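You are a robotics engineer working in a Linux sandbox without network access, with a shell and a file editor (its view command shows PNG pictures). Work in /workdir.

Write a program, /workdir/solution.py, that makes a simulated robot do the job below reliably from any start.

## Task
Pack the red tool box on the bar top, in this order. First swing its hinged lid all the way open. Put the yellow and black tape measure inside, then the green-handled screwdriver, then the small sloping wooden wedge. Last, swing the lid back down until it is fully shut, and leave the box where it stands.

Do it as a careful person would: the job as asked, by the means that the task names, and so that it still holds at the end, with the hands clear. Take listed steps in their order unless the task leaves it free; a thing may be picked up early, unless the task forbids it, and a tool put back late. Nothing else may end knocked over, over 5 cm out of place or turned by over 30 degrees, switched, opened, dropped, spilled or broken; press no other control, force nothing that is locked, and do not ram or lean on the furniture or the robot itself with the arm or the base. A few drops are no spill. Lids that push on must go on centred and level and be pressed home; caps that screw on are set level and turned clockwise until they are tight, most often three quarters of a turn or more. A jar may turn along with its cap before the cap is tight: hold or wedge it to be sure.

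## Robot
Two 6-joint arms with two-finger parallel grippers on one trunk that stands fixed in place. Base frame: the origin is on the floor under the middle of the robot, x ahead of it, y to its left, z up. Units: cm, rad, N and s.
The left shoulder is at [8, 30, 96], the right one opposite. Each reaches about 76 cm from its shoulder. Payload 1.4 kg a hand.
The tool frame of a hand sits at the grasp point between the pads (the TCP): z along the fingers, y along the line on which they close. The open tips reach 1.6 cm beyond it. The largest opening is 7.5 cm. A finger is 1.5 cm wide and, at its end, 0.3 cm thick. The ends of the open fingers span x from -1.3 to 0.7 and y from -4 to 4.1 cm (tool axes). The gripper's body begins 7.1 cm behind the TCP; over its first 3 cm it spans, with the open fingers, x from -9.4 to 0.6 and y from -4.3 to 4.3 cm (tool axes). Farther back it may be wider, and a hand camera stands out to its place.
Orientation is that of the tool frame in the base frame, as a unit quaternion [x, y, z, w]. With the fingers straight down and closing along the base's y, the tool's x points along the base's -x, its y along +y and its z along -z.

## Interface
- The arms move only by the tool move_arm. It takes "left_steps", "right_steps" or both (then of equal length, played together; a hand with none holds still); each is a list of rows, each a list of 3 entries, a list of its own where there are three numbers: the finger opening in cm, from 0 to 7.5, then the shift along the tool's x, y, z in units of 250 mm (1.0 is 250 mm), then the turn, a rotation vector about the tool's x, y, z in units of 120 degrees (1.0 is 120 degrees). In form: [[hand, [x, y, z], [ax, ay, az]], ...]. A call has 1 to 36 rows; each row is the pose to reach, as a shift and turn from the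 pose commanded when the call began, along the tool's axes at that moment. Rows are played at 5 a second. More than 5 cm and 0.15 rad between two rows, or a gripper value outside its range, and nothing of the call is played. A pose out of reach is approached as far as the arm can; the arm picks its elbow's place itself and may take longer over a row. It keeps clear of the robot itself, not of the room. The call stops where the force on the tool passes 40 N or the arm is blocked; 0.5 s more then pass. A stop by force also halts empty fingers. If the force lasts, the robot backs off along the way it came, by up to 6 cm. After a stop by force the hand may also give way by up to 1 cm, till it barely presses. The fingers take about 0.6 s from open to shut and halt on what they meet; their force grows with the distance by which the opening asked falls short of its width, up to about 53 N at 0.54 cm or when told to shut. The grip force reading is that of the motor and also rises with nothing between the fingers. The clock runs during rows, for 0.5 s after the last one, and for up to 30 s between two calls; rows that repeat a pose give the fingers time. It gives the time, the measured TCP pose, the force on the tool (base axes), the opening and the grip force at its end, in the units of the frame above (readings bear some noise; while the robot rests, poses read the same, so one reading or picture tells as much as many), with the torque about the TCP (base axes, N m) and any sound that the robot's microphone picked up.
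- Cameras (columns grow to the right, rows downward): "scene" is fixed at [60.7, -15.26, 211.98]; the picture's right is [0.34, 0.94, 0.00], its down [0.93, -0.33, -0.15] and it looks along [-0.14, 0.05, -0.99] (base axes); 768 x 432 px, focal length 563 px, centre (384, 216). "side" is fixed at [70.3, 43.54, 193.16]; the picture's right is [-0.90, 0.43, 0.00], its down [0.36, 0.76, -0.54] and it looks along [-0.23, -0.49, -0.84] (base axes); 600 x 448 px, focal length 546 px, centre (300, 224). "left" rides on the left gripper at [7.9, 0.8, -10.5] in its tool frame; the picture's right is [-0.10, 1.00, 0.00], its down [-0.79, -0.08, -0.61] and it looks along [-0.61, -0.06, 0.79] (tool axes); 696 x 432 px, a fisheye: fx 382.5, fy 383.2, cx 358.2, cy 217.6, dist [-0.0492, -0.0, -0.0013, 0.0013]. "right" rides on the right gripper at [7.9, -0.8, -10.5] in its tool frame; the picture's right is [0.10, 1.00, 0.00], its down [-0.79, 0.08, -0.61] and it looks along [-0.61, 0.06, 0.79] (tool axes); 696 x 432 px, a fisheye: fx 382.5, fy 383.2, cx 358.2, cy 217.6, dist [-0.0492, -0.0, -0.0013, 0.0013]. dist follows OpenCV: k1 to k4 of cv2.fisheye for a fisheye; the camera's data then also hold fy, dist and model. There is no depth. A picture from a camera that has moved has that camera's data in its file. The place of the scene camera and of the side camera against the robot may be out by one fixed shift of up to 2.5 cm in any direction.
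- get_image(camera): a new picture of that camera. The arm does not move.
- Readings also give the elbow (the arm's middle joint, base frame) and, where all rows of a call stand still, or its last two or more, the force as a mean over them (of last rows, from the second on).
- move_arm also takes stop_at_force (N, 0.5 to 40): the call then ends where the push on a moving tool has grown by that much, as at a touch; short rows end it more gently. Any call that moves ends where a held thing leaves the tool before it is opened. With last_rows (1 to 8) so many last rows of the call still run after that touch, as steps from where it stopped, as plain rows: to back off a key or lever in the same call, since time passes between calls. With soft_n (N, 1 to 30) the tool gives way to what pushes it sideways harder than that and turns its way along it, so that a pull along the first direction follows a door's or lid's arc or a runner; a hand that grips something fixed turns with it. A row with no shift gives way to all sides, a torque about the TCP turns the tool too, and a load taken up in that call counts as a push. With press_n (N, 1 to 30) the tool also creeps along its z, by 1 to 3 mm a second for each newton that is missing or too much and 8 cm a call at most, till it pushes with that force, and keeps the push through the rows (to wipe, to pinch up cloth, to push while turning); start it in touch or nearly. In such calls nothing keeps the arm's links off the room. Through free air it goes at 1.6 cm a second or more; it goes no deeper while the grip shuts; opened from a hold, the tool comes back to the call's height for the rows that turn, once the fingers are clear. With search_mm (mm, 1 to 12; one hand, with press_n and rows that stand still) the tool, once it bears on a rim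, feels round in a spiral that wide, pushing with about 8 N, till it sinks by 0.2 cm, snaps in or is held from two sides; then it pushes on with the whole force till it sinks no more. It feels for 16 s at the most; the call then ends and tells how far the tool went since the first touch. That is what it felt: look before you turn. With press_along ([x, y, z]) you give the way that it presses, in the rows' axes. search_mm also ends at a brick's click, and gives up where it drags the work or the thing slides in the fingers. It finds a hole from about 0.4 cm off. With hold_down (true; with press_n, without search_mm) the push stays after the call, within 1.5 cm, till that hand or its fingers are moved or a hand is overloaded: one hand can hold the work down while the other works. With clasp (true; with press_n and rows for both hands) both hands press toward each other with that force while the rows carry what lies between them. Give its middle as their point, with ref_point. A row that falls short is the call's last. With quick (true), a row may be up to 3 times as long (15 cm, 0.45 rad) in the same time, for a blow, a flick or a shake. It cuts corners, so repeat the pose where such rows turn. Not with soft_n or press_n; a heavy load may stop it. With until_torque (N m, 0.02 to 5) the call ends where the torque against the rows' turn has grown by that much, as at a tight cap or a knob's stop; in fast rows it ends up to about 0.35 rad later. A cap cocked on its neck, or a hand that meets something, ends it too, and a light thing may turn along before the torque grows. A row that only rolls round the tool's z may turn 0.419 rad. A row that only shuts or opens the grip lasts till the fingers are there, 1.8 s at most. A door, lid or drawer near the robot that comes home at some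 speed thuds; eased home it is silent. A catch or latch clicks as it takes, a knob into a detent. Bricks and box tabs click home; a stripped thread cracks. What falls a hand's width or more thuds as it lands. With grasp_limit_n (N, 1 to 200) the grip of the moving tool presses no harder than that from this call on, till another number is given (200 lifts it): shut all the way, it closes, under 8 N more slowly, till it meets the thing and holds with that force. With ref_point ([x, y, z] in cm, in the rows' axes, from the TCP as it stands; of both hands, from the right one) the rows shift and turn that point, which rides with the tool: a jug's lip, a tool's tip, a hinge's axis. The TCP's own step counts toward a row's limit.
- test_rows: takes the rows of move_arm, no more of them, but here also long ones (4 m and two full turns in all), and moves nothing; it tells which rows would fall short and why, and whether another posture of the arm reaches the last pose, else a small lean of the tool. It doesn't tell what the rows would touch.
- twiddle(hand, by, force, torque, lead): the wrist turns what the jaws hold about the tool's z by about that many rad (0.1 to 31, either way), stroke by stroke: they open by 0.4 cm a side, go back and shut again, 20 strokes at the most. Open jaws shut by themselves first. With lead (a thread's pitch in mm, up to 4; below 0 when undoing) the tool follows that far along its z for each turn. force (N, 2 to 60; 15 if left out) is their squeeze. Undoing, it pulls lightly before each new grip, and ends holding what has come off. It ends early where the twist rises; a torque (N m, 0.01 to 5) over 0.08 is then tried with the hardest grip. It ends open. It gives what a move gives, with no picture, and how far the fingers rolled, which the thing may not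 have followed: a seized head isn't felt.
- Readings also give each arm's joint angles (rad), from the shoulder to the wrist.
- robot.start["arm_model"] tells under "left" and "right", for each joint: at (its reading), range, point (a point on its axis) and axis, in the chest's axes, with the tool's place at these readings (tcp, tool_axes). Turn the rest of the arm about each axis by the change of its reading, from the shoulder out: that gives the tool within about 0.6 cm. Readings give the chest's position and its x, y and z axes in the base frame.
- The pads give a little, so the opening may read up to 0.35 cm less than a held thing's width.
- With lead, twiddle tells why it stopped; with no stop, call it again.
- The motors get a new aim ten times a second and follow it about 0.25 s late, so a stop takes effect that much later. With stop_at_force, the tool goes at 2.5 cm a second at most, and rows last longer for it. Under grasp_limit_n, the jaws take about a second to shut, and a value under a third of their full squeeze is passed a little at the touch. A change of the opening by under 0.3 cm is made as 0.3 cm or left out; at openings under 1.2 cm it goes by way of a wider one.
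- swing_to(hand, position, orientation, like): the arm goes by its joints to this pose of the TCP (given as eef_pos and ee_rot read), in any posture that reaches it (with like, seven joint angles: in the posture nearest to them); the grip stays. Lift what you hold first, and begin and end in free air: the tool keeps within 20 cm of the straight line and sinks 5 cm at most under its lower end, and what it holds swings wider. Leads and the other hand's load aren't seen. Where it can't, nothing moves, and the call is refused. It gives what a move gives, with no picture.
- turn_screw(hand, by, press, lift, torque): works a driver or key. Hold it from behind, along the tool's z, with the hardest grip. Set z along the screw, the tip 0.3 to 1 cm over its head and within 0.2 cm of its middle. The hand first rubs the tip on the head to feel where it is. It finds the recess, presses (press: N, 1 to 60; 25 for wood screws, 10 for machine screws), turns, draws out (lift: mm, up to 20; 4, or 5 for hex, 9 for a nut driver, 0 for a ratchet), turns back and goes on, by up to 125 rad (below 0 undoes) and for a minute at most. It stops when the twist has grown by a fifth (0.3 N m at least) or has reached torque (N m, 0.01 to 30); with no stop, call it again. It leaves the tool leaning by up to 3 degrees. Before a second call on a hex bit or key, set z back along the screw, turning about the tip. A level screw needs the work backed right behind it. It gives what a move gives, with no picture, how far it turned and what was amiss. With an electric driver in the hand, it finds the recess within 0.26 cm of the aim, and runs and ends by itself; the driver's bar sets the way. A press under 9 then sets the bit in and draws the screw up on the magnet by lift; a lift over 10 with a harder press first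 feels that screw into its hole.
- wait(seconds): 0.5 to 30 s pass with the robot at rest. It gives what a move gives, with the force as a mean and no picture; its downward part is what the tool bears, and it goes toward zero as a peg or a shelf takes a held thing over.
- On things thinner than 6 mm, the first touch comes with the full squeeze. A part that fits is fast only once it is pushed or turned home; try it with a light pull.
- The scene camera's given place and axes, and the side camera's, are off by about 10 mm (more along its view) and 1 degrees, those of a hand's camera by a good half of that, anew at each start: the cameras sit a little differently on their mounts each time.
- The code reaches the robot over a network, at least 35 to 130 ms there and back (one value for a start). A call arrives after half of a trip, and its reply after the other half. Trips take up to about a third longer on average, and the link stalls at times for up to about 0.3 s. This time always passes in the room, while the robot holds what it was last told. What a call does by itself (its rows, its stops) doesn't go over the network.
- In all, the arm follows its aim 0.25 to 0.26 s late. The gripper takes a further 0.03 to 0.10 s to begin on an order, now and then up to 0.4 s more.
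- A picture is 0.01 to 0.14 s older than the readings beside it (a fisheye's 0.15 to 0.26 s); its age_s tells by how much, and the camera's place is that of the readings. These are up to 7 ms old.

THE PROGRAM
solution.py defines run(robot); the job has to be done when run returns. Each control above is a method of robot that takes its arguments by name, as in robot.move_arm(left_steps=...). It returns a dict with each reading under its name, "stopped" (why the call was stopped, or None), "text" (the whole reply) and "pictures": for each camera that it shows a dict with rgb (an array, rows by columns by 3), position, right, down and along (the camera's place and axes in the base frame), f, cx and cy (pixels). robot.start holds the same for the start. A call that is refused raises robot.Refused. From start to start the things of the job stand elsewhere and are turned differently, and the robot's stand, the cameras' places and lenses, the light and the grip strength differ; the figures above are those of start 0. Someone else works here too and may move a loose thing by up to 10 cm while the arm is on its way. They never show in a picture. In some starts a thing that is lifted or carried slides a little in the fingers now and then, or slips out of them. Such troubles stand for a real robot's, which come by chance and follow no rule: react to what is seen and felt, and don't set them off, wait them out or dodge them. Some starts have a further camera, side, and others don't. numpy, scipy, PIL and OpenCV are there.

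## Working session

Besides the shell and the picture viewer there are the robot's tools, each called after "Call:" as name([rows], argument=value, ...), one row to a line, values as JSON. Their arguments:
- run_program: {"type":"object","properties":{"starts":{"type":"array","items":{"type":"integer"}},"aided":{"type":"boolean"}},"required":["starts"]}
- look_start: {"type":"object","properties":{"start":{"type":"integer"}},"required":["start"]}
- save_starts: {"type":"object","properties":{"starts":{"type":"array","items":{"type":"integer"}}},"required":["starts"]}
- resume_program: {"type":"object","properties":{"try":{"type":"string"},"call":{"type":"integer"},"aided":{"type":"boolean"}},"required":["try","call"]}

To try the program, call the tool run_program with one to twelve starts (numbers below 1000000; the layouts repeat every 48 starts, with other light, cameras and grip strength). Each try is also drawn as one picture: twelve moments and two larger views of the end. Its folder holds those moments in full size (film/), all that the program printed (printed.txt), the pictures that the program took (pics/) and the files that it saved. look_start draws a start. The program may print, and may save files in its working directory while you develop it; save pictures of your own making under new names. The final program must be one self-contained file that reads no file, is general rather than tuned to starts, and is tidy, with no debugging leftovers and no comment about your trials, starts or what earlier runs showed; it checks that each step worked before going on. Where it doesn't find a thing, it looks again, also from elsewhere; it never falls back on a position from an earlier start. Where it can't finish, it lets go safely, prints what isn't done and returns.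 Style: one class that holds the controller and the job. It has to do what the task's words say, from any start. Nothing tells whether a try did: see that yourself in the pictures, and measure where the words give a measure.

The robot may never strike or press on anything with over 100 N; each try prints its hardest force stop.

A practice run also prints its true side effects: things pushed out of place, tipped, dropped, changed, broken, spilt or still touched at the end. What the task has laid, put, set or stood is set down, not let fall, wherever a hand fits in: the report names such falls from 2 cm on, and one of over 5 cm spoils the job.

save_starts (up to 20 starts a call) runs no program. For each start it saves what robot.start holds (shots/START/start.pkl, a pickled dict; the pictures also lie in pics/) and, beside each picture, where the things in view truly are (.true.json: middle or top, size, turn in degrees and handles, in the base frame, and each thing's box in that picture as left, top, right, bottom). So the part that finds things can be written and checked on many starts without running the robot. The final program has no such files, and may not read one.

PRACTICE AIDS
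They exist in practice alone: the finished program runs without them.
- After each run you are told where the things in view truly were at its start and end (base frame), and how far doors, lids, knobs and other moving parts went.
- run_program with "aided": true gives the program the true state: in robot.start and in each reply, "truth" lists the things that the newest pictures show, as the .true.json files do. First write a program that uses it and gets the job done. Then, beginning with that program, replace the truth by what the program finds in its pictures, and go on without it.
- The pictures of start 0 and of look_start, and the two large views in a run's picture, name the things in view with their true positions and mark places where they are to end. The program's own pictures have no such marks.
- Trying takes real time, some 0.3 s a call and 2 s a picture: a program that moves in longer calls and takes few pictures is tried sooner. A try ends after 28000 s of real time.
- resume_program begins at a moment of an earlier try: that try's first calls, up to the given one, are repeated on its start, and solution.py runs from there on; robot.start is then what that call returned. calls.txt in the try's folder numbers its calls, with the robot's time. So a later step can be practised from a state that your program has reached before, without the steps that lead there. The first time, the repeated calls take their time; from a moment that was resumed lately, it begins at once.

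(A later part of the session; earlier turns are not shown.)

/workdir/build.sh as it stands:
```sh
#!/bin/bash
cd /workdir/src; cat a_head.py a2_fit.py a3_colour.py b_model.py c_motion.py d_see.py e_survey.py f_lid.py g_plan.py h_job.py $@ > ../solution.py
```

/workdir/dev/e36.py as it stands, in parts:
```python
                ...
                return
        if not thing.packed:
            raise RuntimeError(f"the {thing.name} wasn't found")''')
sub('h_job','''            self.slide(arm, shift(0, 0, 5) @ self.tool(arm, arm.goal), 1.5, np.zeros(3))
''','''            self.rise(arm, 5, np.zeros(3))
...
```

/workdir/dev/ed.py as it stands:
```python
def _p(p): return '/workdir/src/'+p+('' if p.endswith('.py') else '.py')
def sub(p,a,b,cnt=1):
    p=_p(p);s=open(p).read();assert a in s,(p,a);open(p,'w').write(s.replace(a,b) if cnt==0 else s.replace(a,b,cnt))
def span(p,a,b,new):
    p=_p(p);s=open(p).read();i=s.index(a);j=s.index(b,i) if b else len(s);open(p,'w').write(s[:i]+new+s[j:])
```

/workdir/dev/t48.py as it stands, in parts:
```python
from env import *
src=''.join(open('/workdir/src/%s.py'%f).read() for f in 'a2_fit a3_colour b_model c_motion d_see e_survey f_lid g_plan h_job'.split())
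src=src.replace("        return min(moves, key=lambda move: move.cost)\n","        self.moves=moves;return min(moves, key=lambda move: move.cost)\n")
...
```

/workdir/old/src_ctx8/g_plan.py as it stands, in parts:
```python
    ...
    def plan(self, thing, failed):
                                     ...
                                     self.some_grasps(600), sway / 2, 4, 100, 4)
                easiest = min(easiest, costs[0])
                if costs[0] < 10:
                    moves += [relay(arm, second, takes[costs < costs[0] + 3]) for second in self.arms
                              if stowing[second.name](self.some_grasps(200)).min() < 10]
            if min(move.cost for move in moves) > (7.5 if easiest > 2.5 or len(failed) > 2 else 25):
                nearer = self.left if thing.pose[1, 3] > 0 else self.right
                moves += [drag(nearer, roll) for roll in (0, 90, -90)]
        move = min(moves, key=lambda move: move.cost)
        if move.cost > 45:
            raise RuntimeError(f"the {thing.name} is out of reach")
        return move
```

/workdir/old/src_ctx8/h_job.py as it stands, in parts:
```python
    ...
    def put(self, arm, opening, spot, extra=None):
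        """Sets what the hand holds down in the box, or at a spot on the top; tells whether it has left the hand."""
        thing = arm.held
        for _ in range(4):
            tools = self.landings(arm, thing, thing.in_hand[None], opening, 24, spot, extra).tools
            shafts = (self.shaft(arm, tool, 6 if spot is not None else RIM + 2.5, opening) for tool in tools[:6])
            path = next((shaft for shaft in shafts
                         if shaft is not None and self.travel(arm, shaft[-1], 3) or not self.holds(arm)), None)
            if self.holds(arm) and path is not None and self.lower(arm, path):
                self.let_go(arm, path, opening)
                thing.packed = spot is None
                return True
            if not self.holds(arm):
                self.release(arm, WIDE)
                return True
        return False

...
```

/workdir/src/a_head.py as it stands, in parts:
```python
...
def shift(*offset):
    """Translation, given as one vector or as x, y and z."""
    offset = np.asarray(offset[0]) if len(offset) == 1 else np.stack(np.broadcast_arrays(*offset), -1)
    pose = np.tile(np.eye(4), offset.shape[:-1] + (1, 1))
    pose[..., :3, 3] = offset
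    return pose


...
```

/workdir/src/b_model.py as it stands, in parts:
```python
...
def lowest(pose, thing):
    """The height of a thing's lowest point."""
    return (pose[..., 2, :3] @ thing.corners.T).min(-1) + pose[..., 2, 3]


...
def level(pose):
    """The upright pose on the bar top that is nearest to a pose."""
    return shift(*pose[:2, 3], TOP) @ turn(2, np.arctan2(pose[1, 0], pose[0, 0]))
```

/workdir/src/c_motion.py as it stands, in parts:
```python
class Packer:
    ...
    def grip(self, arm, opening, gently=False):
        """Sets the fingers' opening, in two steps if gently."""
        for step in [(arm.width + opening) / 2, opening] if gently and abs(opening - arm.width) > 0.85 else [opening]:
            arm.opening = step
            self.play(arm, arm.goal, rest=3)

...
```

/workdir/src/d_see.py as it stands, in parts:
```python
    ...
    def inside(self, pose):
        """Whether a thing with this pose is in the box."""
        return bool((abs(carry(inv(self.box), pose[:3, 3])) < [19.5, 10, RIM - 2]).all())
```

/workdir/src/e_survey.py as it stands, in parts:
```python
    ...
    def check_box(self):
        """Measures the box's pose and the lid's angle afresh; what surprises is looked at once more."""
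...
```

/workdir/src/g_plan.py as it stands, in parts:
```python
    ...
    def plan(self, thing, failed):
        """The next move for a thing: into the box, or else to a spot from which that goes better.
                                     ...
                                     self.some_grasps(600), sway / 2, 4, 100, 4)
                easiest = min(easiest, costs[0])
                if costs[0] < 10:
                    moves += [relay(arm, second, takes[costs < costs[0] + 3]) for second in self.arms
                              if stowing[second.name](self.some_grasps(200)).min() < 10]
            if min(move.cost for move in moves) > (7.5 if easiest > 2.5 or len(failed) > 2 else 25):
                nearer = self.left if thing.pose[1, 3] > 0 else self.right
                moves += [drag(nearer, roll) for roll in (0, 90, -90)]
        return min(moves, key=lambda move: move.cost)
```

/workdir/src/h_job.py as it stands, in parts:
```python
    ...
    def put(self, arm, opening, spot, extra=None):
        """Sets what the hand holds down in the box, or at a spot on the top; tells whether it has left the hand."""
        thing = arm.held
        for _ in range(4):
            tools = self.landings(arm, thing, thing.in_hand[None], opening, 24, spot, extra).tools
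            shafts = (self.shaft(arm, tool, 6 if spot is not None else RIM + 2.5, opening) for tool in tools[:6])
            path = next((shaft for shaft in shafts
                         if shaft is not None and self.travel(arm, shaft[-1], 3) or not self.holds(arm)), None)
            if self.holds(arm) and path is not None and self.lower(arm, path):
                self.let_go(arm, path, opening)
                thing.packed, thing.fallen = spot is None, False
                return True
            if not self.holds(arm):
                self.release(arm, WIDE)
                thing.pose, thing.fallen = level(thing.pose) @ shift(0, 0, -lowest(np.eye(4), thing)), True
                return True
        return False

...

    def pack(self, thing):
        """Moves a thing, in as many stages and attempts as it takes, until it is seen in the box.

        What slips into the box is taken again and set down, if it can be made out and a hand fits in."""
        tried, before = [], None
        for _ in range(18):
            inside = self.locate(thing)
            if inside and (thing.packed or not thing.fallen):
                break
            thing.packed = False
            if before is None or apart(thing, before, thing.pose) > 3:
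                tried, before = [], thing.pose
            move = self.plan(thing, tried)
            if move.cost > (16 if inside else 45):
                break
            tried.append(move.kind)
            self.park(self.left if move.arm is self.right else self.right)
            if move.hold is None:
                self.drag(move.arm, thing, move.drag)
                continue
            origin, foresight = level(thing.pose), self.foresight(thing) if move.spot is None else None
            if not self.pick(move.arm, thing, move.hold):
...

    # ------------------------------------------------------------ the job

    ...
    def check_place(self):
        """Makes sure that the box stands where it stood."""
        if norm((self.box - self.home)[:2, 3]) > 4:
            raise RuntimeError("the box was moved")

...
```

```bash
cd /workdir && for r in 032_start1 032_start4 032_start5; do echo == $r; grep -v "^\[[ 0-9.]*\] *\. " runs/$r/trace.txt | awk '/> pack\(tape/,/> shut_lid/' | awk '/INJECT/{p=1} /> pack/{p=0} p' | grep -E "INJECT|!!.*stopped|< plan|< locate|< pick|< put|< drag|confirm.*False|travel.*False" | cut -c1-170 | head -30; done
```

```text
== 032_start1
[ 92  256.7]       INJECT !! drop <[ 69.53  12.   108.34] z[-0.67  0.2   0.72]>
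[ 94  258.4]     = travel(left, [ 0.54  1.01  0.85 -0.5   2.32  0.18], 3) -> False miss [ 0. -0.  0.  0. -0.  0.] w 7.41 (4s cpu)
[108  285.5]   < put -> True  (15s cpu)
[113  294.6]   < locate -> True <[68.29  4.78 96.44] z[-0.32  0.11  0.94]> yaw -172 s0.00 | err [-0.41  0.08  4.34] 20 deg (7s cpu)
[125  348.8]       INJECT !! drop <[ 68.12   0.59 111.37] z[-0.64 -0.08  0.77]>
[127  350.7]     = travel(right, [ 0.56  0.63  1.26 -0.2   1.91 -0.08], 3) -> False miss [ 0.  0. -0.  0. -0.  0.] w 0.00 (6s cpu)
[130  353.7]   < put -> True  (11s cpu)
[135  360.8]   < locate -> True <[68.2  -3.73 90.93] z[0. 0. 1.]> yaw 30 s0.00 | err [-0.03  0.22 -0.27] 1 deg (3s cpu)
[135  360.8]   < plan -> move(right direct cost 27.8)  (15s cpu)
[147  410.5]       INJECT !! drop <[ 62.66  -0.75 107.82] z[-0.66  0.47  0.59]>
[149  412.3]     = travel(left, [ 0.53  0.53  1.46 -0.34  1.79  0.49], 3) -> False miss [-0.  0.  0.  0. -0. -0.] w 0.00 (4s cpu)
[152  415.3]   < put -> True  (6s cpu)
[157  424.7]   < locate -> True <[69.14  0.58 92.53] z[-0. -0.  1.]> yaw -0 s0.00 | err [0.22 0.4  0.26] 7 deg (8s cpu)
[157  424.7]   < plan -> move(left drag90[-4.7 20. ] cost 37.8)  (18s cpu)
== 032_start4
[ 85  211.8]       INJECT !! drop <[ 65.08   1.22 110.67] z[-0.68  0.    0.73]>
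[ 87  213.7]     = travel(left, [ 0.65  0.82  0.98 -0.17  2.35  0.03], 3) -> False miss [-0.  0. -0.  0.  0. -0.] w 0.00 (4s cpu)
[ 90  216.7]   < put -> True  (9s cpu)
[104  282.5]   < locate -> True <[65.11  1.34 91.7 ] z[0. 0. 1.]> yaw 17 s0.00 | err [-3.39 -0.76 -0.4 ] 31 deg (44s cpu)
[117  344.0]       INJECT !! drop <[ 55.32  -8.16 121.09] z[-0.4  -0.29  0.87]>
[119  345.7]     = travel(right, [ 0.53  0.4   1.12  0.76  1.37 -0.04], 3) -> False miss [ 0. -0. -0.  0.  0.  0.] w 0.00 (3s cpu)
[122  348.9]   < put -> True  (8s cpu)
[128  353.3]   < locate -> True <[56.39 -4.14 91.48] z[-0. -0.  1.]> yaw 3 s0.00 | err [0.39 0.24 0.28] 0 deg (3s cpu)
[128  353.3]   < plan -> move(right drag0[ -8.99 -16.39] cost 16.3)  (22s cpu)
[159  480.0]       INJECT !! drop <[ 59.82   1.8  108.23] z[-0.26  0.54  0.8 ]>
[161  481.9]     = travel(left, [ 0.63  0.67  0.89  0.77  1.83 -1.97], 3) -> False miss [0. 0. 0. 0. 0. 0.] w 0.00 (3s cpu)
[164  485.1]   < put -> True  (5s cpu)
[165  485.1]   < locate -> True <[60.78 -7.66 90.9 ] z[ 0. -0.  1.]> yaw 27 s0.00 | err [-0.35 -0.39  1.83] 0 deg 
[165  485.1]   < plan -> move(right drag90[-13.97 -15.26] cost 23.8)  (22s cpu)
== 032_start5
[ 79  206.1]       INJECT !! drop <[ 70.27   7.11 117.68] z[-0.8   0.16  0.58]>
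[ 81  208.0]     = travel(left, [ 0.54  1.02  0.83 -0.49  2.19  0.04], 3) -> False miss [ 0. -0.  0.  0.  0.  0.] w 0.00 (4s cpu)
[ 84  211.2]   < put -> True  (9s cpu)
[ 98  267.3]   < locate -> True <[70.31  7.26 91.7 ] z[0. 0. 1.]> yaw 19 s0.00 | err [-3.79 -0.24 -0.4 ] 14 deg (38s cpu)
[111  326.0]       INJECT !! drop <[ 64.94   2.72 108.19] z[-0.61  0.05  0.79]>
[113  327.6]     = travel(right, [ 0.56  0.65  1.13  0.07  1.72 -0.25], 3) -> False miss [-0.  0.  0.  0.  0. -0.] w 2.50 (4s cpu)
[125  351.1]   < put -> True  (14s cpu)
[131  359.7]   < locate -> True <[68.22 -3.32 92.91] z[-0. -0.  1.]> yaw 30 s0.00 | err [-0.03 -0.57  0.51] 3 deg (4s cpu)
[143  400.7]       INJECT !! drop <[ 60.85   2.46 108.4 ] z[-0.37 -0.21  0.91]>
[145  402.5]     = travel(right, [ 0.43  0.72  0.88  0.4   1.11 -0.3 ], 3) -> False miss [-0.  0. -0.  0.  0. -0.] w 0.00 (5s cpu)
[148  406.2]   < put -> True  (7s cpu)
[153  414.8]   < locate -> True <[59.69  1.13 90.33] z[-0.  0.  1.]> yaw 62 s0.00 | err [ 0.56 -1.1  -1.24] 1 deg (6s cpu)
[153  414.8]   < plan -> move(right direct cost 14.9)  (20s cpu)
[157  444.6]     = confirm(right, wedge) -> False  
[157  444.6]   < pick -> False  (3s cpu)
[163  455.4]   < locate -> True <[59.81  1.01 89.95] z[-0.  0.  1.]> yaw 62 s0.00 | err [ 0.68 -1.23 -1.62] 1 deg (6s cpu)
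[163  455.4]   < plan -> move(right direct cost 23.3)  (19s cpu)
```

```bash
cd /workdir/dev && cp ../old/src_ctx8/{e_survey,b_model,z_debug}.py ../src/ && python - <<'E'
from ed import *
old=open('../old/src_ctx8/h_job.py').read()
a,b='    def pack(self, thing):','    # ------------------------------------------------------------ the job'
span('h_job',a,b,old[old.index(a):old.index(b)])
sub('g_plan','''        return min(moves, key=lambda move: move.cost)
''','''        move = min(moves, key=lambda move: move.cost)
        if move.cost > 45:
            raise RuntimeError(f"the {thing.name} is out of reach")
        return move
''')
sub('h_job','''                thing.packed, thing.fallen = spot is None, False
''','''                thing.packed = spot is None
''')
sub('h_job','''                thing.pose, thing.fallen = level(thing.pose) @ shift(0, 0, -lowest(np.eye(4), thing)), True
''','''                thing.pose = level(thing.pose) @ shift(0, 0, -lowest(np.eye(4), thing))
                print(f"The {thing.name} slipped out of the hand.")
''')
sub('h_job','''            move = self.plan(thing, tried)
''','''            if len(tried) > 1:
                self.check_box()
                self.check_place()
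            move = self.plan(thing, tried)
''')
sub('e_survey','''        if not thing.packed:
            raise RuntimeError(f"the {thing.name} wasn't found")
''','''        thing.packed = over_box and self.inside(thing.pose)
        if not thing.packed:
            raise RuntimeError(f"the {thing.name} wasn't found")
        print(f"The {thing.name} left the hand over the box, but doesn't show in it.")
''')
E
diff -r ../old/src_ctx8 ../src
```

```text
diff -r ../old/src_ctx8/e_survey.py ../src/e_survey.py
99a100
>         thing.packed = over_box and self.inside(thing.pose)
101a103
>         print(f"The {thing.name} left the hand over the box, but doesn't show in it.")
diff -r ../old/src_ctx8/f_lid.py ../src/f_lid.py
158c158
<             if self.lid < 2:
---
>             if self.lid < 0.9:
diff -r ../old/src_ctx8/g_plan.py ../src/g_plan.py
22c22
<         ends = carry(tools, grid((-0.4, 0.7), (-opening / 2, opening / 2), (TIP,)))[..., 2].min(1)
---
>         ends = carry(tools, [(-0.4, 0, TIP), (0.7, 0, TIP)])[..., 2].min(1)
diff -r ../old/src_ctx8/h_job.py ../src/h_job.py
40a41,43
>             if abs(target[2, 1]) > 0.08:     # a rolled hand sinks deeper as its lower finger comes in
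>                 self.grip(arm, hold.width + 0.5)
>                 self.settle(arm, [0.25, 1, 0.2], 1)
75a79,80
>                 thing.pose = level(thing.pose) @ shift(0, 0, -lowest(np.eye(4), thing))
>                 print(f"The {thing.name} slipped out of the hand.")
117a123,125
>             if len(tried) > 1:
>                 self.check_box()
>                 self.check_place()
Only in ../src: z_inject2.py
```

```bash
cd /workdir/dev && python - <<'E'
from ed import *
sub('h_job','self.grip(arm, hold.width + 0.5)','self.grip(arm, (hold.width + hold.parting) / 2)')
E
cd .. && ./build.sh && python dev/lint.py && ./build.sh z_debug.py && python - <<'E'
L=[0,2,4,5,7,8,10,11,12,13,16,18,19,21,24,28,30,31,32,33,35,36,39,41,43,44,47]
S=[48*(6500+37*k)+l for k,l in enumerate(L)];print(S[:9],S[9:18],S[18:])
E
```

```text
once: ['as_matrix', 'prepend', 'indexing', 'qhull_options', 'map', 'fx', 'minlength', 'endpoint', '__init__', 'orientation', 'as_quat', 'like', 'items', 'filter', 'loss', 'f_scale', 'x_scale', 'index', 'next', 'pop']
no doc: ['run', '__init__']
1733 lines; >120: 0 >130: 0
[312000, 313778, 315556, 317333, 319111, 320888, 322666, 324443, 326220] [327997, 329776, 331554, 333331, 335109, 336888, 338668, 340446, 342223] [344000, 345777, 347555, 349332, 351111, 352889, 354667, 356444, 358223]
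```

Call:
run_program(starts=[312000,313778,315556,317333,319111,320888,322666,324443,326220])

```text
start 312000: the program ran to its end; ended at 464 s after 171 calls; force stops 0; side effects: none; picture: runs/033_start312000/film.png
truly, at the start (base frame, cm): tool box lid middle [52.9, -6.2, 106.2], turned to -0.0 degrees (shut 0.0, open 105.0); tape measure middle [37.5, 29.4, 91.7], turned 143.0 degrees; tool box middle [53.0, -6.3, 95.6], turned -150.0 degrees; cross head screwdriver middle [56.5, -47.1, 90.8], turned -34.0 degrees; pine wedge middle [38.4, 10.0, 92.0], turned 30.0 degrees; tape measure lock middle [33.1, 31.2, 91.7], slid to 0.0 (shut 0.0, open 1.3); tape hook middle [36.2, 34.8, 91.7], slid to -0.0 (shut 0.0, open 60.0); cooler door lock middle [30.1, -52.0, 85.1], turned to 0.0 degrees (shut 90.0, open 0.0); dishwasher start button middle [30.0, 38.0, 81.9], slid to -0.0 (shut 0.0, open 0.2); cancel button middle [30.0, 47.5, 81.5], slid to -0.0 (shut 0.0, open 0.2); rinse program button middle [30.0, 52.5, 81.5], slid to -0.0 (shut 0.0, open 0.2); rapid program button middle [30.0, 54.8, 81.5], slid to -0.0 (shut 0.0, open 0.2); glass program button middle [30.0, 57.2, 81.5], slid to -0.0 (shut 0.0, open 0.2); pine lath middle [58.8, 47.5, 89.7], turned -97.0 degrees; eco program button middle [30.0, 59.5, 81.5], slid to -0.0 (shut 0.0, open 0.2); normal program button middle [30.0, 61.8, 81.5], slid to -0.0 (shut 0.0, open 0.2)
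truly, at the end (base frame, cm): tool box lid middle [52.9, -6.2, 106.2], turned to -0.0 degrees (shut 0.0, open 105.0); tape measure middle [59.1, -2.2, 92.1], turned -176.0 degrees; tool box middle [53.0, -6.3, 95.6], turned -150.0 degrees; cross head screwdriver middle [60.8, -7.7, 91.2], turned 26.0 degrees; pine wedge middle [48.7, -6.4, 92.4], turned 22.0 degrees; cooler door lock middle [30.1, -52.0, 85.1], turned to 0.0 degrees (shut 90.0, open 0.0); pine lath middle [58.8, 47.5, 89.7], turned -97.0 degrees; half driven screw middle [71.2, 27.6, 104.1], slid to 0.96 (shut 0.0, open 1.6)
truly, parts that move: tool box lid turns from 0 (shut) to 105 (open) degrees: -0 at the start, -0 to 105 on the way, -0 at the end; tape measure lock slides from 0 (shut) to 13 (open) mm: 0 at the start, 0 to 0 on the way, 0 at the end; tape hook slides from 0 (shut) to 600 (open) mm: -0 at the start, -0 to -0 on the way, -0 at the end; cooler door lock turns from 90 (shut) to 0 (open) degrees: 0 at the start, 0 to 0 on the way, 0 at the end; dishwasher start button slides from 0 (shut) to 2 (open) mm: -0 at the start, -0 to -0 on the way, -0 at the end; cancel button slides from 0 (shut) to 2 (open) mm: -0 at the start, -0 to -0 on the way, -0 at the end; rinse program button slides from 0 (shut) to 2 (open) mm: -0 at the start, -0 to -0 on the way, -0 at the end; rapid program button slides from 0 (shut) to 2 (open) mm: -0 at the start, -0 to -0 on the way, -0 at the end
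Done: the box is packed and shut.
calls 171 clock 464 cpu 137

start 313778: the program ran to its end; ended at 624 s after 230 calls; force stops 0; side effects: none; picture: runs/033_start313778/film.png
truly, at the start (base frame, cm): tool box lid middle [52.9, -3.0, 106.2], turned to -0.0 degrees (shut 0.0, open 105.0); tape measure middle [56.5, 26.1, 91.7], turned -69.0 degrees; tool box middle [53.0, -3.1, 95.6], turned -150.0 degrees; cross head screwdriver middle [42.3, -38.0, 90.8], turned -161.0 degrees; pine wedge middle [38.4, 13.2, 92.0], turned 30.0 degrees; tape hook middle [54.8, 20.8, 91.7], slid to -0.0 (shut 0.0, open 60.0); cooler door lock middle [30.1, -22.0, 85.1], turned to 0.0 degrees (shut 90.0, open 0.0); tape measure lock middle [59.3, 22.2, 91.7], slid to 0.0 (shut 0.0, open 1.3); dishwasher start button middle [30.0, 68.0, 81.9], slid to -0.0 (shut 0.0, open 0.2)
truly, at the end (base frame, cm): tool box lid middle [53.0, -3.1, 106.2], turned to -0.0 degrees (shut 0.0, open 105.0); tape measure middle [62.3, 0.2, 92.1], turned 1.0 degrees; tool box middle [53.1, -3.2, 95.6], turned -150.0 degrees; cross head screwdriver middle [50.6, -9.3, 91.2], turned -157.0 degrees; pine wedge middle [50.7, -3.5, 92.4], turned 43.0 degrees; cooler door lock middle [30.1, -22.0, 85.1], turned to 0.0 degrees (shut 90.0, open 0.0)
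truly, parts that move: tool box lid turns from 0 (shut) to 105 (open) degrees: -0 at the start, -0 to 105 on the way, -0 at the end; tape hook slides from 0 (shut) to 600 (open) mm: -0 at the start, -0 to -0 on the way, -0 at the end; cooler door lock turns from 90 (shut) to 0 (open) degrees: 0 at the start, 0 to 0 on the way, 0 at the end; tape measure lock slides from 0 (shut) to 13 (open) mm: 0 at the start, 0 to 0 on the way, 0 at the end; dishwasher start button slides from 0 (shut) to 2 (open) mm: -0 at the start, -0 to -0 on the way, -0 at the end; cooler top wine rack slides from 0 (shut) to 300 (open) mm: 0 at the start, 0 to 0 on the way, 0 at the end; half driven screw slides from 0 (shut) to 16 (open) mm: 9.6 at the start, 9.6 to 9.6 on the way, 9.6 at the end; cooler fourth wine rack slides from 0 (shut) to 300 (open) mm: 0 at the start, 0 to 0 on the way, 0 at the end
Done: the box is packed and shut.
calls 230 clock 624 cpu 224

start 315556: the program ran to its end; ended at 496 s after 187 calls; force stops 0; side effects: none; picture: runs/033_start315556/film.png
truly, at the start (base frame, cm): tool box lid middle [62.9, 1.0, 106.2], turned to -0.0 degrees (shut 0.0, open 105.0); tape measure middle [43.9, 28.7, 91.7], turned 49.0 degrees; tool box middle [63.0, 0.9, 95.6], turned -150.0 degrees; cross head screwdriver middle [49.1, -37.3, 90.8], turned -18.0 degrees; pine wedge middle [48.4, 17.1, 92.0], turned 30.0 degrees; cooler door lock middle [40.1, -22.0, 85.1], turned to 0.0 degrees (shut 90.0, open 0.0); tape measure lock middle [46.0, 33.0, 91.7], slid to 0.0 (shut 0.0, open 1.3); tape hook middle [49.3, 29.7, 91.7], slid to -0.0 (shut 0.0, open 60.0); mixer bottle middle [58.0, -17.0, 70.4], turned -50.0 degrees; dishwasher start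 button middle [40.0, 68.0, 81.9], slid to -0.0 (shut 0.0, open 0.2); drink can middle [62.9, -25.3, 65.4], turned -90.0 degrees; cooler can door middle [42.2, -21.4, 49.4], turned to 0.0 degrees (shut 0.0, open 100.0)
truly, at the end (base frame, cm): tool box lid middle [63.0, 1.0, 106.2], turned to -0.0 degrees (shut 0.0, open 105.0); tape measure middle [62.7, 0.5, 92.1], turned 6.0 degrees; tool box middle [63.0, 0.9, 95.6], turned -150.0 degrees; cross head screwdriver middle [53.6, 2.8, 91.2], turned 25.0 degrees; pine wedge middle [55.4, -8.0, 92.4], turned -129.0 degrees; cooler door lock middle [40.1, -22.0, 85.1], turned to 0.0 degrees (shut 90.0, open 0.0)
truly, parts that move: tool box lid turns from 0 (shut) to 105 (open) degrees: -0 at the start, -0 to 105 on the way, -0 at the end; cooler door lock turns from 90 (shut) to 0 (open) degrees: 0 at the start, 0 to 0 on the way, 0 at the end; tape measure lock slides from 0 (shut) to 13 (open) mm: 0 at the start, 0 to 0 on the way, 0 at the end; tape hook slides from 0 (shut) to 600 (open) mm: -0 at the start, -0 to -0 on the way, -0 at the end; dishwasher start button slides from 0 (shut) to 2 (open) mm: -0 at the start, -0 to -0 on the way, -0 at the end; cooler can door turns from 0 (shut) to 100 (open) degrees: 0 at the start, 0 to 0 on the way, 0 at the end; cooler top wine rack slides from 0 (shut) to 300 (open) mm: 0 at the start, 0 to 0 on the way, 0 at the end; cooler fourth wine rack slides from 0 (shut) to 300 (open) mm: 0 at the start, 0 to 0 on the way, 0 at the end
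Done: the box is packed and shut.
calls 187 clock 496 cpu 149

start 317333: the program ran to its end; ended at 635 s after 232 calls; force stops 0; side effects: none; picture: runs/033_start317333/film.png
truly, at the start (base frame, cm): tool box lid middle [62.9, -0.1, 106.2], turned to -0.0 degrees (shut 0.0, open 105.0); tape measure middle [53.3, 43.0, 91.7], turned -18.0 degrees; tool box middle [63.0, -0.2, 95.6], turned -150.0 degrees; cross head screwdriver middle [55.3, -39.8, 90.8], turned -24.0 degrees; pine wedge middle [48.4, 16.1, 92.0], turned 30.0 degrees; cooler door lock middle [40.1, -22.0, 85.1], turned to 0.0 degrees (shut 90.0, open 0.0); tape hook middle [56.4, 38.3, 91.7], slid to -0.0 (shut 0.0, open 60.0); tape measure lock middle [58.1, 42.7, 91.7], slid to 0.0 (shut 0.0, open 1.3); mixer bottle middle [58.0, -17.0, 70.4], turned -50.0 degrees; drink can middle [62.9, -25.3, 65.4], turned -90.0 degrees; dishwasher start button middle [40.0, 68.0, 81.9], slid to -0.0 (shut 0.0, open 0.2); cooler can door middle [42.2, -21.4, 49.4], turned to 0.0 degrees (shut 0.0, open 100.0)
truly, at the end (base frame, cm): tool box lid middle [62.9, -0.1, 106.2], turned to -0.0 degrees (shut 0.0, open 105.0); tape measure middle [65.0, -0.6, 92.1], turned -1.0 degrees; tool box middle [63.0, -0.2, 95.6], turned -150.0 degrees; cross head screwdriver middle [54.2, 2.7, 91.2], turned 24.0 degrees; pine wedge middle [55.4, -9.0, 92.4], turned -114.0 degrees; cooler door lock middle [40.1, -22.0, 85.1], turned to 0.0 degrees (shut 90.0, open 0.0)
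truly, parts that move: tool box lid turns from 0 (shut) to 105 (open) degrees: -0 at the start, -0 to 105 on the way, -0 at the end; cooler door lock turns from 90 (shut) to 0 (open) degrees: 0 at the start, 0 to 0 on the way, 0 at the end; tape hook slides from 0 (shut) to 600 (open) mm: -0 at the start, -0 to -0 on the way, -0 at the end; tape measure lock slides from 0 (shut) to 13 (open) mm: 0 at the start, 0 to 0 on the way, 0 at the end; dishwasher start button slides from 0 (shut) to 2 (open) mm: -0 at the start, -0 to -0 on the way, -0 at the end; cooler can door turns from 0 (shut) to 100 (open) degrees: 0 at the start, 0 to 0 on the way, 0 at the end; cooler top wine rack slides from 0 (shut) to 300 (open) mm: 0 at the start, 0 to 0 on the way, 0 at the end; cancel button slides from 0 (shut) to 2 (open) mm: -0 at the start, -0 to -0 on the way, -0 at the end
Done: the box is packed and shut.
calls 232 clock 635 cpu 224

start 319111: the program ran to its end; ended at 463 s after 179 calls; force stops 0; side effects: none; picture: runs/033_start319111/film.png
truly, at the start (base frame, cm): tool box lid middle [57.9, -1.0, 106.2], turned to -0.0 degrees (shut 0.0, open 105.0); tape measure middle [57.5, 36.1, 91.7], turned -130.0 degrees; tool box middle [58.0, -1.1, 95.6], turned -150.0 degrees; cross head screwdriver middle [52.0, -49.2, 90.8], turned -24.0 degrees; pine wedge middle [43.4, 15.2, 92.0], turned 30.0 degrees; cooler door lock middle [35.1, -27.0, 85.1], turned to 0.0 degrees (shut 90.0, open 0.0); mixer bottle middle [53.0, -22.0, 70.4], turned -50.0 degrees; dishwasher start button middle [35.0, 63.0, 81.9], slid to -0.0 (shut 0.0, open 0.2); cooler can door middle [37.2, -26.4, 49.4], turned to 0.0 degrees (shut 0.0, open 100.0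)
truly, at the end (base frame, cm): tool box lid middle [58.2, -1.3, 106.2], turned to -0.0 degrees (shut 0.0, open 105.0); tape measure middle [65.1, 2.2, 92.1], turned -175.0 degrees; tool box middle [58.3, -1.3, 95.6], turned -151.0 degrees; cross head screwdriver middle [65.0, -3.5, 91.2], turned 23.0 degrees; pine wedge middle [54.9, -2.6, 92.4], turned 56.0 degrees; cooler door lock middle [35.1, -27.0, 85.1], turned to 0.0 degrees (shut 90.0, open 0.0)
truly, parts that move: tool box lid turns from 0 (shut) to 105 (open) degrees: -0 at the start, -0 to 105 on the way, -0 at the end; cooler door lock turns from 90 (shut) to 0 (open) degrees: 0 at the start, 0 to 0 on the way, 0 at the end; dishwasher start button slides from 0 (shut) to 2 (open) mm: -0 at the start, -0 to -0 on the way, -0 at the end; cooler can door turns from 0 (shut) to 100 (open) degrees: 0 at the start, 0 to 0 on the way, 0 at the end; tape hook slides from 0 (shut) to 600 (open) mm: -0 at the start, -0 to -0 on the way, -0 at the end; tape measure lock slides from 0 (shut) to 13 (open) mm: 0 at the start, 0 to 0 on the way, 0 at the end; cooler top wine rack slides from 0 (shut) to 300 (open) mm: 0 at the start, 0 to 0 on the way, 0 at the end; cooler fourth wine rack slides from 0 (shut) to 300 (open) mm: 0 at the start, 0 to 0 on the way, 0 at the end
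Done: the box is packed and shut.
calls 179 clock 463 cpu 138

start 320888: the program ran to its end; ended at 483 s after 176 calls; force stops 0; side effects: none; picture: runs/033_start320888/film.png
truly, at the start (base frame, cm): tool box lid middle [57.9, -2.2, 106.2], turned to -0.0 degrees (shut 0.0, open 105.0); tape measure middle [41.3, 27.0, 91.7], turned 111.0 degrees; tool box middle [58.0, -2.3, 95.6], turned -150.0 degrees; cross head screwdriver middle [61.2, -43.5, 90.8], turned -40.0 degrees; pine wedge middle [43.4, 13.9, 92.0], turned 30.0 degrees; cooler door lock middle [35.1, -27.0, 85.1], turned to 0.0 degrees (shut 90.0, open 0.0); tape measure lock middle [38.5, 30.9, 91.7], slid to 0.0 (shut 0.0, open 1.3); tape hook middle [43.0, 32.3, 91.7], slid to -0.0 (shut 0.0, open 60.0); dishwasher start button middle [35.0, 63.0, 81.9], slid to -0.0 (shut 0.0, open 0.2); mixer bottle middle [53.0, -22.0, 70.4], turned -50.0 degrees; drink can middle [57.9, -30.3, 65.4], turned -90.0 degrees; cancel button middle [35.0, 72.5, 81.5], slid to -0.0 (shut 0.0, open 0.2); cooler can door middle [37.2, -26.4, 49.4], turned to 0.0 degrees (shut 0.0, open 100.0); rinse program button middle [35.0, 77.5, 81.5], slid to -0.0 (shut 0.0, open 0.2); rapid program button middle [35.0, 79.8, 81.5], slid to -0.0 (shut 0.0, open 0.2)
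truly, at the end (base frame, cm): tool box lid middle [57.9, -2.2, 106.2], turned to -0.0 degrees (shut 0.0, open 105.0); tape measure middle [64.7, 1.4, 92.1], turned -175.0 degrees; tool box middle [58.0, -2.3, 95.6], turned -150.0 degrees; cross head screwdriver middle [64.7, -4.8, 91.2], turned 30.0 degrees; pine wedge middle [54.3, -4.3, 92.4], turned 58.0 degrees; cooler door lock middle [35.1, -27.0, 85.1], turned to 0.0 degrees (shut 90.0, open 0.0)
truly, parts that move: tool box lid turns from 0 (shut) to 105 (open) degrees: -0 at the start, -0 to 105 on the way, -0 at the end; cooler door lock turns from 90 (shut) to 0 (open) degrees: 0 at the start, 0 to 0 on the way, 0 at the end; tape measure lock slides from 0 (shut) to 13 (open) mm: 0 at the start, 0 to 0 on the way, 0 at the end; tape hook slides from 0 (shut) to 600 (open) mm: -0 at the start, -0 to -0 on the way, -0 at the end; dishwasher start button slides from 0 (shut) to 2 (open) mm: -0 at the start, -0 to -0 on the way, -0 at the end; cancel button slides from 0 (shut) to 2 (open) mm: -0 at the start, -0 to -0 on the way, -0 at the end; cooler can door turns from 0 (shut) to 100 (open) degrees: 0 at the start, 0 to 0 on the way, 0 at the end; rinse program button slides from 0 (shut) to 2 (open) mm: -0 at the start, -0 to -0 on the way, -0 at the end
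Done: the box is packed and shut.
calls 176 clock 483 cpu 137

start 322666: the program ran to its end; ended at 463 s after 174 calls; force stops 0; side effects: none; picture: runs/033_start322666/film.png
truly, at the start (base frame, cm): tool box lid middle [57.9, 10.9, 106.2], turned to -0.0 degrees (shut 0.0, open 105.0); tape measure middle [46.6, 51.2, 91.7], turned 144.0 degrees; tool box middle [58.0, 10.8, 95.6], turned -150.0 degrees; cross head screwdriver middle [48.9, -25.7, 90.8], turned 146.0 degrees; pine wedge middle [43.4, 27.1, 92.0], turned 30.0 degrees; cooler door lock middle [35.1, -32.0, 85.1], turned to 0.0 degrees (shut 90.0, open 0.0); tape measure lock middle [42.1, 53.0, 91.7], slid to 0.0 (shut 0.0, open 1.3); dishwasher start button middle [35.0, 58.0, 81.9], slid to -0.0 (shut 0.0, open 0.2); mixer bottle middle [53.0, -27.0, 70.4], turned -50.0 degrees; tape hook middle [45.2, 56.6, 91.7], slid to -0.0 (shut 0.0, open 60.0); drink can middle [57.9, -35.3, 65.4], turned -90.0 degrees; cancel button middle [35.0, 67.5, 81.5], slid to -0.0 (shut 0.0, open 0.2); cooler can door middle [37.2, -31.4, 49.4], turned to 0.0 degrees (shut 0.0, open 100.0); beer bottle middle [56.1, 7.2, 64.9], turned -90.0 degrees
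truly, at the end (base frame, cm): tool box lid middle [57.9, 10.9, 106.2], turned to -0.0 degrees (shut 0.0, open 105.0); tape measure middle [67.2, 15.6, 92.1], turned -172.0 degrees; tool box middle [58.0, 10.8, 95.7], turned -150.0 degrees; cross head screwdriver middle [51.4, 13.6, 91.2], turned -161.0 degrees; pine wedge middle [55.2, 8.6, 92.4], turned 3.0 degrees; cooler door lock middle [35.1, -32.0, 85.1], turned to 0.0 degrees (shut 90.0, open 0.0)
truly, parts that move: tool box lid turns from 0 (shut) to 105 (open) degrees: -0 at the start, -0 to 105 on the way, -0 at the end; cooler door lock turns from 90 (shut) to 0 (open) degrees: 0 at the start, 0 to 0 on the way, 0 at the end; tape measure lock slides from 0 (shut) to 13 (open) mm: 0 at the start, 0 to 0 on the way, 0 at the end; dishwasher start button slides from 0 (shut) to 2 (open) mm: -0 at the start, -0 to -0 on the way, -0 at the end; tape hook slides from 0 (shut) to 600 (open) mm: -0 at the start, -0 to -0 on the way, -0 at the end; cancel button slides from 0 (shut) to 2 (open) mm: -0 at the start, -0 to -0 on the way, -0 at the end; cooler can door turns from 0 (shut) to 100 (open) degrees: 0 at the start, 0 to 0 on the way, 0 at the end; cooler top wine rack slides from 0 (shut) to 300 (open) mm: 0 at the start, 0 to 0 on the way, 0 at the end
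Done: the box is packed and shut.
calls 174 clock 463 cpu 124

start 324443: the program ran to its end; ended at 531 s after 194 calls; force stops 0; side effects: none; picture: runs/033_start324443/film.png
truly, at the start (base frame, cm): tool box lid middle [57.9, -7.8, 106.2], turned to -0.0 degrees (shut 0.0, open 105.0); tape measure middle [50.5, 31.8, 91.7], turned 75.0 degrees; tool box middle [58.0, -7.9, 95.6], turned -150.0 degrees; cross head screwdriver middle [49.8, -39.2, 90.8], turned 127.0 degrees; pine wedge middle [43.4, 8.3, 92.0], turned 30.0 degrees; cooler door lock middle [35.1, -32.0, 85.1], turned to 0.0 degrees (shut 90.0, open 0.0); tape measure lock middle [50.5, 36.6, 91.7], slid to 0.0 (shut 0.0, open 1.3); tape hook middle [55.0, 35.1, 91.7], slid to -0.0 (shut 0.0, open 60.0); dishwasher start button middle [35.0, 58.0, 81.9], slid to -0.0 (shut 0.0, open 0.2); cancel button middle [35.0, 67.5, 81.5], slid to -0.0 (shut 0.0, open 0.2); cooler can door middle [37.2, -31.4, 49.4], turned to 0.0 degrees (shut 0.0, open 100.0); beer bottle middle [56.1, 7.2, 64.9], turned -90.0 degrees; rinse program button middle [35.0, 72.4, 81.5], slid to -0.0 (shut 0.0, open 0.2)
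truly, at the end (base frame, cm): tool box lid middle [58.0, -7.9, 106.2], turned to -0.0 degrees (shut 0.0, open 105.0); tape measure middle [64.4, -3.1, 92.1], turned 33.0 degrees; tool box middle [58.1, -8.0, 95.6], turned -150.0 degrees; cross head screwdriver middle [55.7, -15.4, 91.2], turned -147.0 degrees; pine wedge middle [55.1, -8.2, 92.4], turned 34.0 degrees; cooler door lock middle [35.1, -32.0, 85.1], turned to 0.0 degrees (shut 90.0, open 0.0)
truly, parts that move: tool box lid turns from 0 (shut) to 105 (open) degrees: -0 at the start, -0 to 105 on the way, -0 at the end; cooler door lock turns from 90 (shut) to 0 (open) degrees: 0 at the start, 0 to 0 on the way, 0 at the end; tape measure lock slides from 0 (shut) to 13 (open) mm: 0 at the start, 0 to 0 on the way, 0 at the end; tape hook slides from 0 (shut) to 600 (open) mm: -0 at the start, -0 to -0 on the way, -0 at the end; dishwasher start button slides from 0 (shut) to 2 (open) mm: -0 at the start, -0 to -0 on the way, -0 at the end; cancel button slides from 0 (shut) to 2 (open) mm: -0 at the start, -0 to -0 on the way, -0 at the end; cooler can door turns from 0 (shut) to 100 (open) degrees: 0 at the start, 0 to 0 on the way, 0 at the end; rinse program button slides from 0 (shut) to 2 (open) mm: -0 at the start, -0 to -0 on the way, -0 at the end
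Done: the box is packed and shut.
calls 194 clock 531 cpu 161

start 326220: the program ran to its end; ended at 545 s after 216 calls; force stops 0; side effects: none; picture: runs/033_start326220/film.png
truly, at the start (base frame, cm): tool box lid middle [57.9, -7.8, 106.2], turned to -0.0 degrees (shut 0.0, open 105.0); tape measure middle [45.1, 28.2, 91.7], turned 73.0 degrees; tool box middle [58.0, -7.9, 95.6], turned -150.0 degrees; cross head screwdriver middle [57.5, -49.4, 90.8], turned -60.0 degrees; pine wedge middle [43.4, 8.4, 92.0], turned 30.0 degrees; cooler door lock middle [35.1, -27.0, 85.1], turned to 0.0 degrees (shut 90.0, open 0.0); tape measure lock middle [45.3, 33.0, 91.7], slid to 0.0 (shut 0.0, open 1.3); tape hook middle [49.7, 31.3, 91.7], slid to -0.0 (shut 0.0, open 60.0); mixer bottle middle [53.0, -22.0, 70.4], turned -50.0 degrees; dishwasher start button middle [35.0, 63.0, 81.9], slid to -0.0 (shut 0.0, open 0.2); drink can middle [57.9, -30.3, 65.4], turned -90.0 degrees; cooler can door middle [37.2, -26.4, 49.4], turned to 0.0 degrees (shut 0.0, open 100.0)
truly, at the end (base frame, cm): tool box lid middle [58.4, -8.3, 106.2], turned to -0.0 degrees (shut 0.0, open 105.0); tape measure middle [65.8, -7.4, 92.1], turned 12.0 degrees; tool box middle [58.4, -8.4, 95.6], turned -151.0 degrees; cross head screwdriver middle [60.2, -3.5, 91.2], turned 18.0 degrees; pine wedge middle [55.2, -10.8, 92.4], turned 2.0 degrees; cooler door lock middle [35.1, -27.0, 85.1], turned to 0.0 degrees (shut 90.0, open 0.0)
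truly, parts that move: tool box lid turns from 0 (shut) to 105 (open) degrees: -0 at the start, -0 to 105 on the way, -0 at the end; cooler door lock turns from 90 (shut) to 0 (open) degrees: 0 at the start, 0 to 0 on the way, 0 at the end; tape measure lock slides from 0 (shut) to 13 (open) mm: 0 at the start, 0 to 0 on the way, 0 at the end; tape hook slides from 0 (shut) to 600 (open) mm: -0 at the start, -0 to -0 on the way, -0 at the end; dishwasher start button slides from 0 (shut) to 2 (open) mm: -0 at the start, -0 to -0 on the way, -0 at the end; cooler can door turns from 0 (shut) to 100 (open) degrees: 0 at the start, 0 to 0 on the way, 0 at the end; cooler top wine rack slides from 0 (shut) to 300 (open) mm: 0 at the start, 0 to 0 on the way, 0 at the end; cooler fourth wine rack slides from 0 (shut) to 300 (open) mm: 0 at the start, 0 to 0 on the way, 0 at the end
Done: the box is packed and shut.
calls 216 clock 545 cpu 155
```

```bash
cd /workdir && for r in runs/033_*; do ./dg.py $(basename $r) | sed -E 's/H[0-9]+\([^)]*\)/H/g; s/(H )+/H /g' | cut -c1-520; done
```

```text
033_start312000 open: a0.37 
  tape: +21 Ldirect2.2 +22 +23 H -24 in 
  scre: +25 Rdirect0.4 +26 +27 H -28 -29 in 
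  wedg: +30 Rdirect0.3 +31 +32 H -33 in 
  shut: a0.29 a0.74 !!['heard: click']
033_start313778 open: a0.29 
  tape: +21 Ldirect1.1 +22 +23 +24 +25 F:pick +26 Ldirect2.5 +27 +28 +29 F:pick +30 Lstage2.8 +32 +33 +34 F:pick +35 Ldirect4.8 +37 +38 H -39 -40 -41 in 
  scre: +42 Rdirect0.3 +43 +44 H -45 -46 in 
  wedg: +47 Rdirect0.2 +48 +49 H -50 -51 in 
  shut: a0.65 a0.62 !!['heard: click']
033_start315556 open: a0.18 
  tape: +21 Ldirect2.3 +22 +23 +24 H -25 -26 -27 -28 +29 
  scre: +30 Rdirect8.1 +31 +32 H -33 -34 -35 -36 -37 in 
  wedg: +38 Ldirect8.2 +39 +40 H -41 -42 -43 -44 +45 
  shut: a0.28 a0.49 !!['heard: click']
033_start317333 open: a-0.05 
  tape: +21 Ldirect3.1 +22 +23 +24 +25 F:pick +26 Lstage5.6 +27 +28 H +29 Rdirect2.9 +30 +31 +32 F:slide F:pick +33 Ldirect4.1 +34 +35 +36 H -37 -38 -39 -40 in 
  scre: +41 Rdirect5.2 +42 +43 H -44 -45 -46 +47 
  wedg: +48 Ldirect4.9 +49 +50 H -51 -52 -53 +54 
  shut: a0.39 a0.77 !!['heard: click']
033_start319111 open: a0.12 
  tape: +21 Ldirect2.1 +22 +23 +24 H -25 -26 -27 in 
  scre: +28 Rdirect1.3 +29 +30 H -31 -32 -33 +34 
  wedg: +35 Rdirect0.6 +36 +37 H -38 -39 -40 +41 
  shut: a0.15 a0.62 !!['heard: click']
033_start320888 open: a0.29 
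  tape: +21 Ldirect1.8 +22 +23 H -24 -25 -26 in 
  scre: +27 Rdirect1.8 +28 +29 H -30 -31 -32 +33 
  wedg: +34 Rdirect0.8 +35 +36 H -37 in 
  shut: a0.27 a0.63 !!['heard: click']
033_start322666 open: a0.07 
  tape: +21 Ldirect0.4 +22 +23 H -24 -25 -26 in 
  scre: +27 Rdirect2.6 +28 +29 H -30 -31 -32 -33 +34 
  wedg: +35 Ldirect0.4 +36 +37 H -38 -39 -40 -41 +42 
  shut: a-0.00 a0.49 !!['heard: click']
033_start324443 open: a0.24 
  tape: +21 Lstage2.7 +22 +23 H +24 Rdirect0.4 +25 +26 +27 H -28 -29 in 
  scre: +30 Rdirect1.2 +31 +32 H -33 -34 -35 +36 
  wedg: +37 Rdirect0.2 +38 +39 H -40 +41 
  shut: a0.27 a0.72 !!['heard: click']
033_start326220 open: F:follow_box F:follow_box a0.32 
  tape: +21 Lstage2.9 +22 +23 H +24 Rdirect0.8 +25 +26 +27 +28 H -29 -30 in 
  scre: +31 Rdirect2.5 +32 +33 H -34 -35 -36 -37 +38 
  wedg: +39 Rdirect0.6 +40 +41 H -42 -43 in 
  shut: a0.71 a0.62 !!['heard: click']
```

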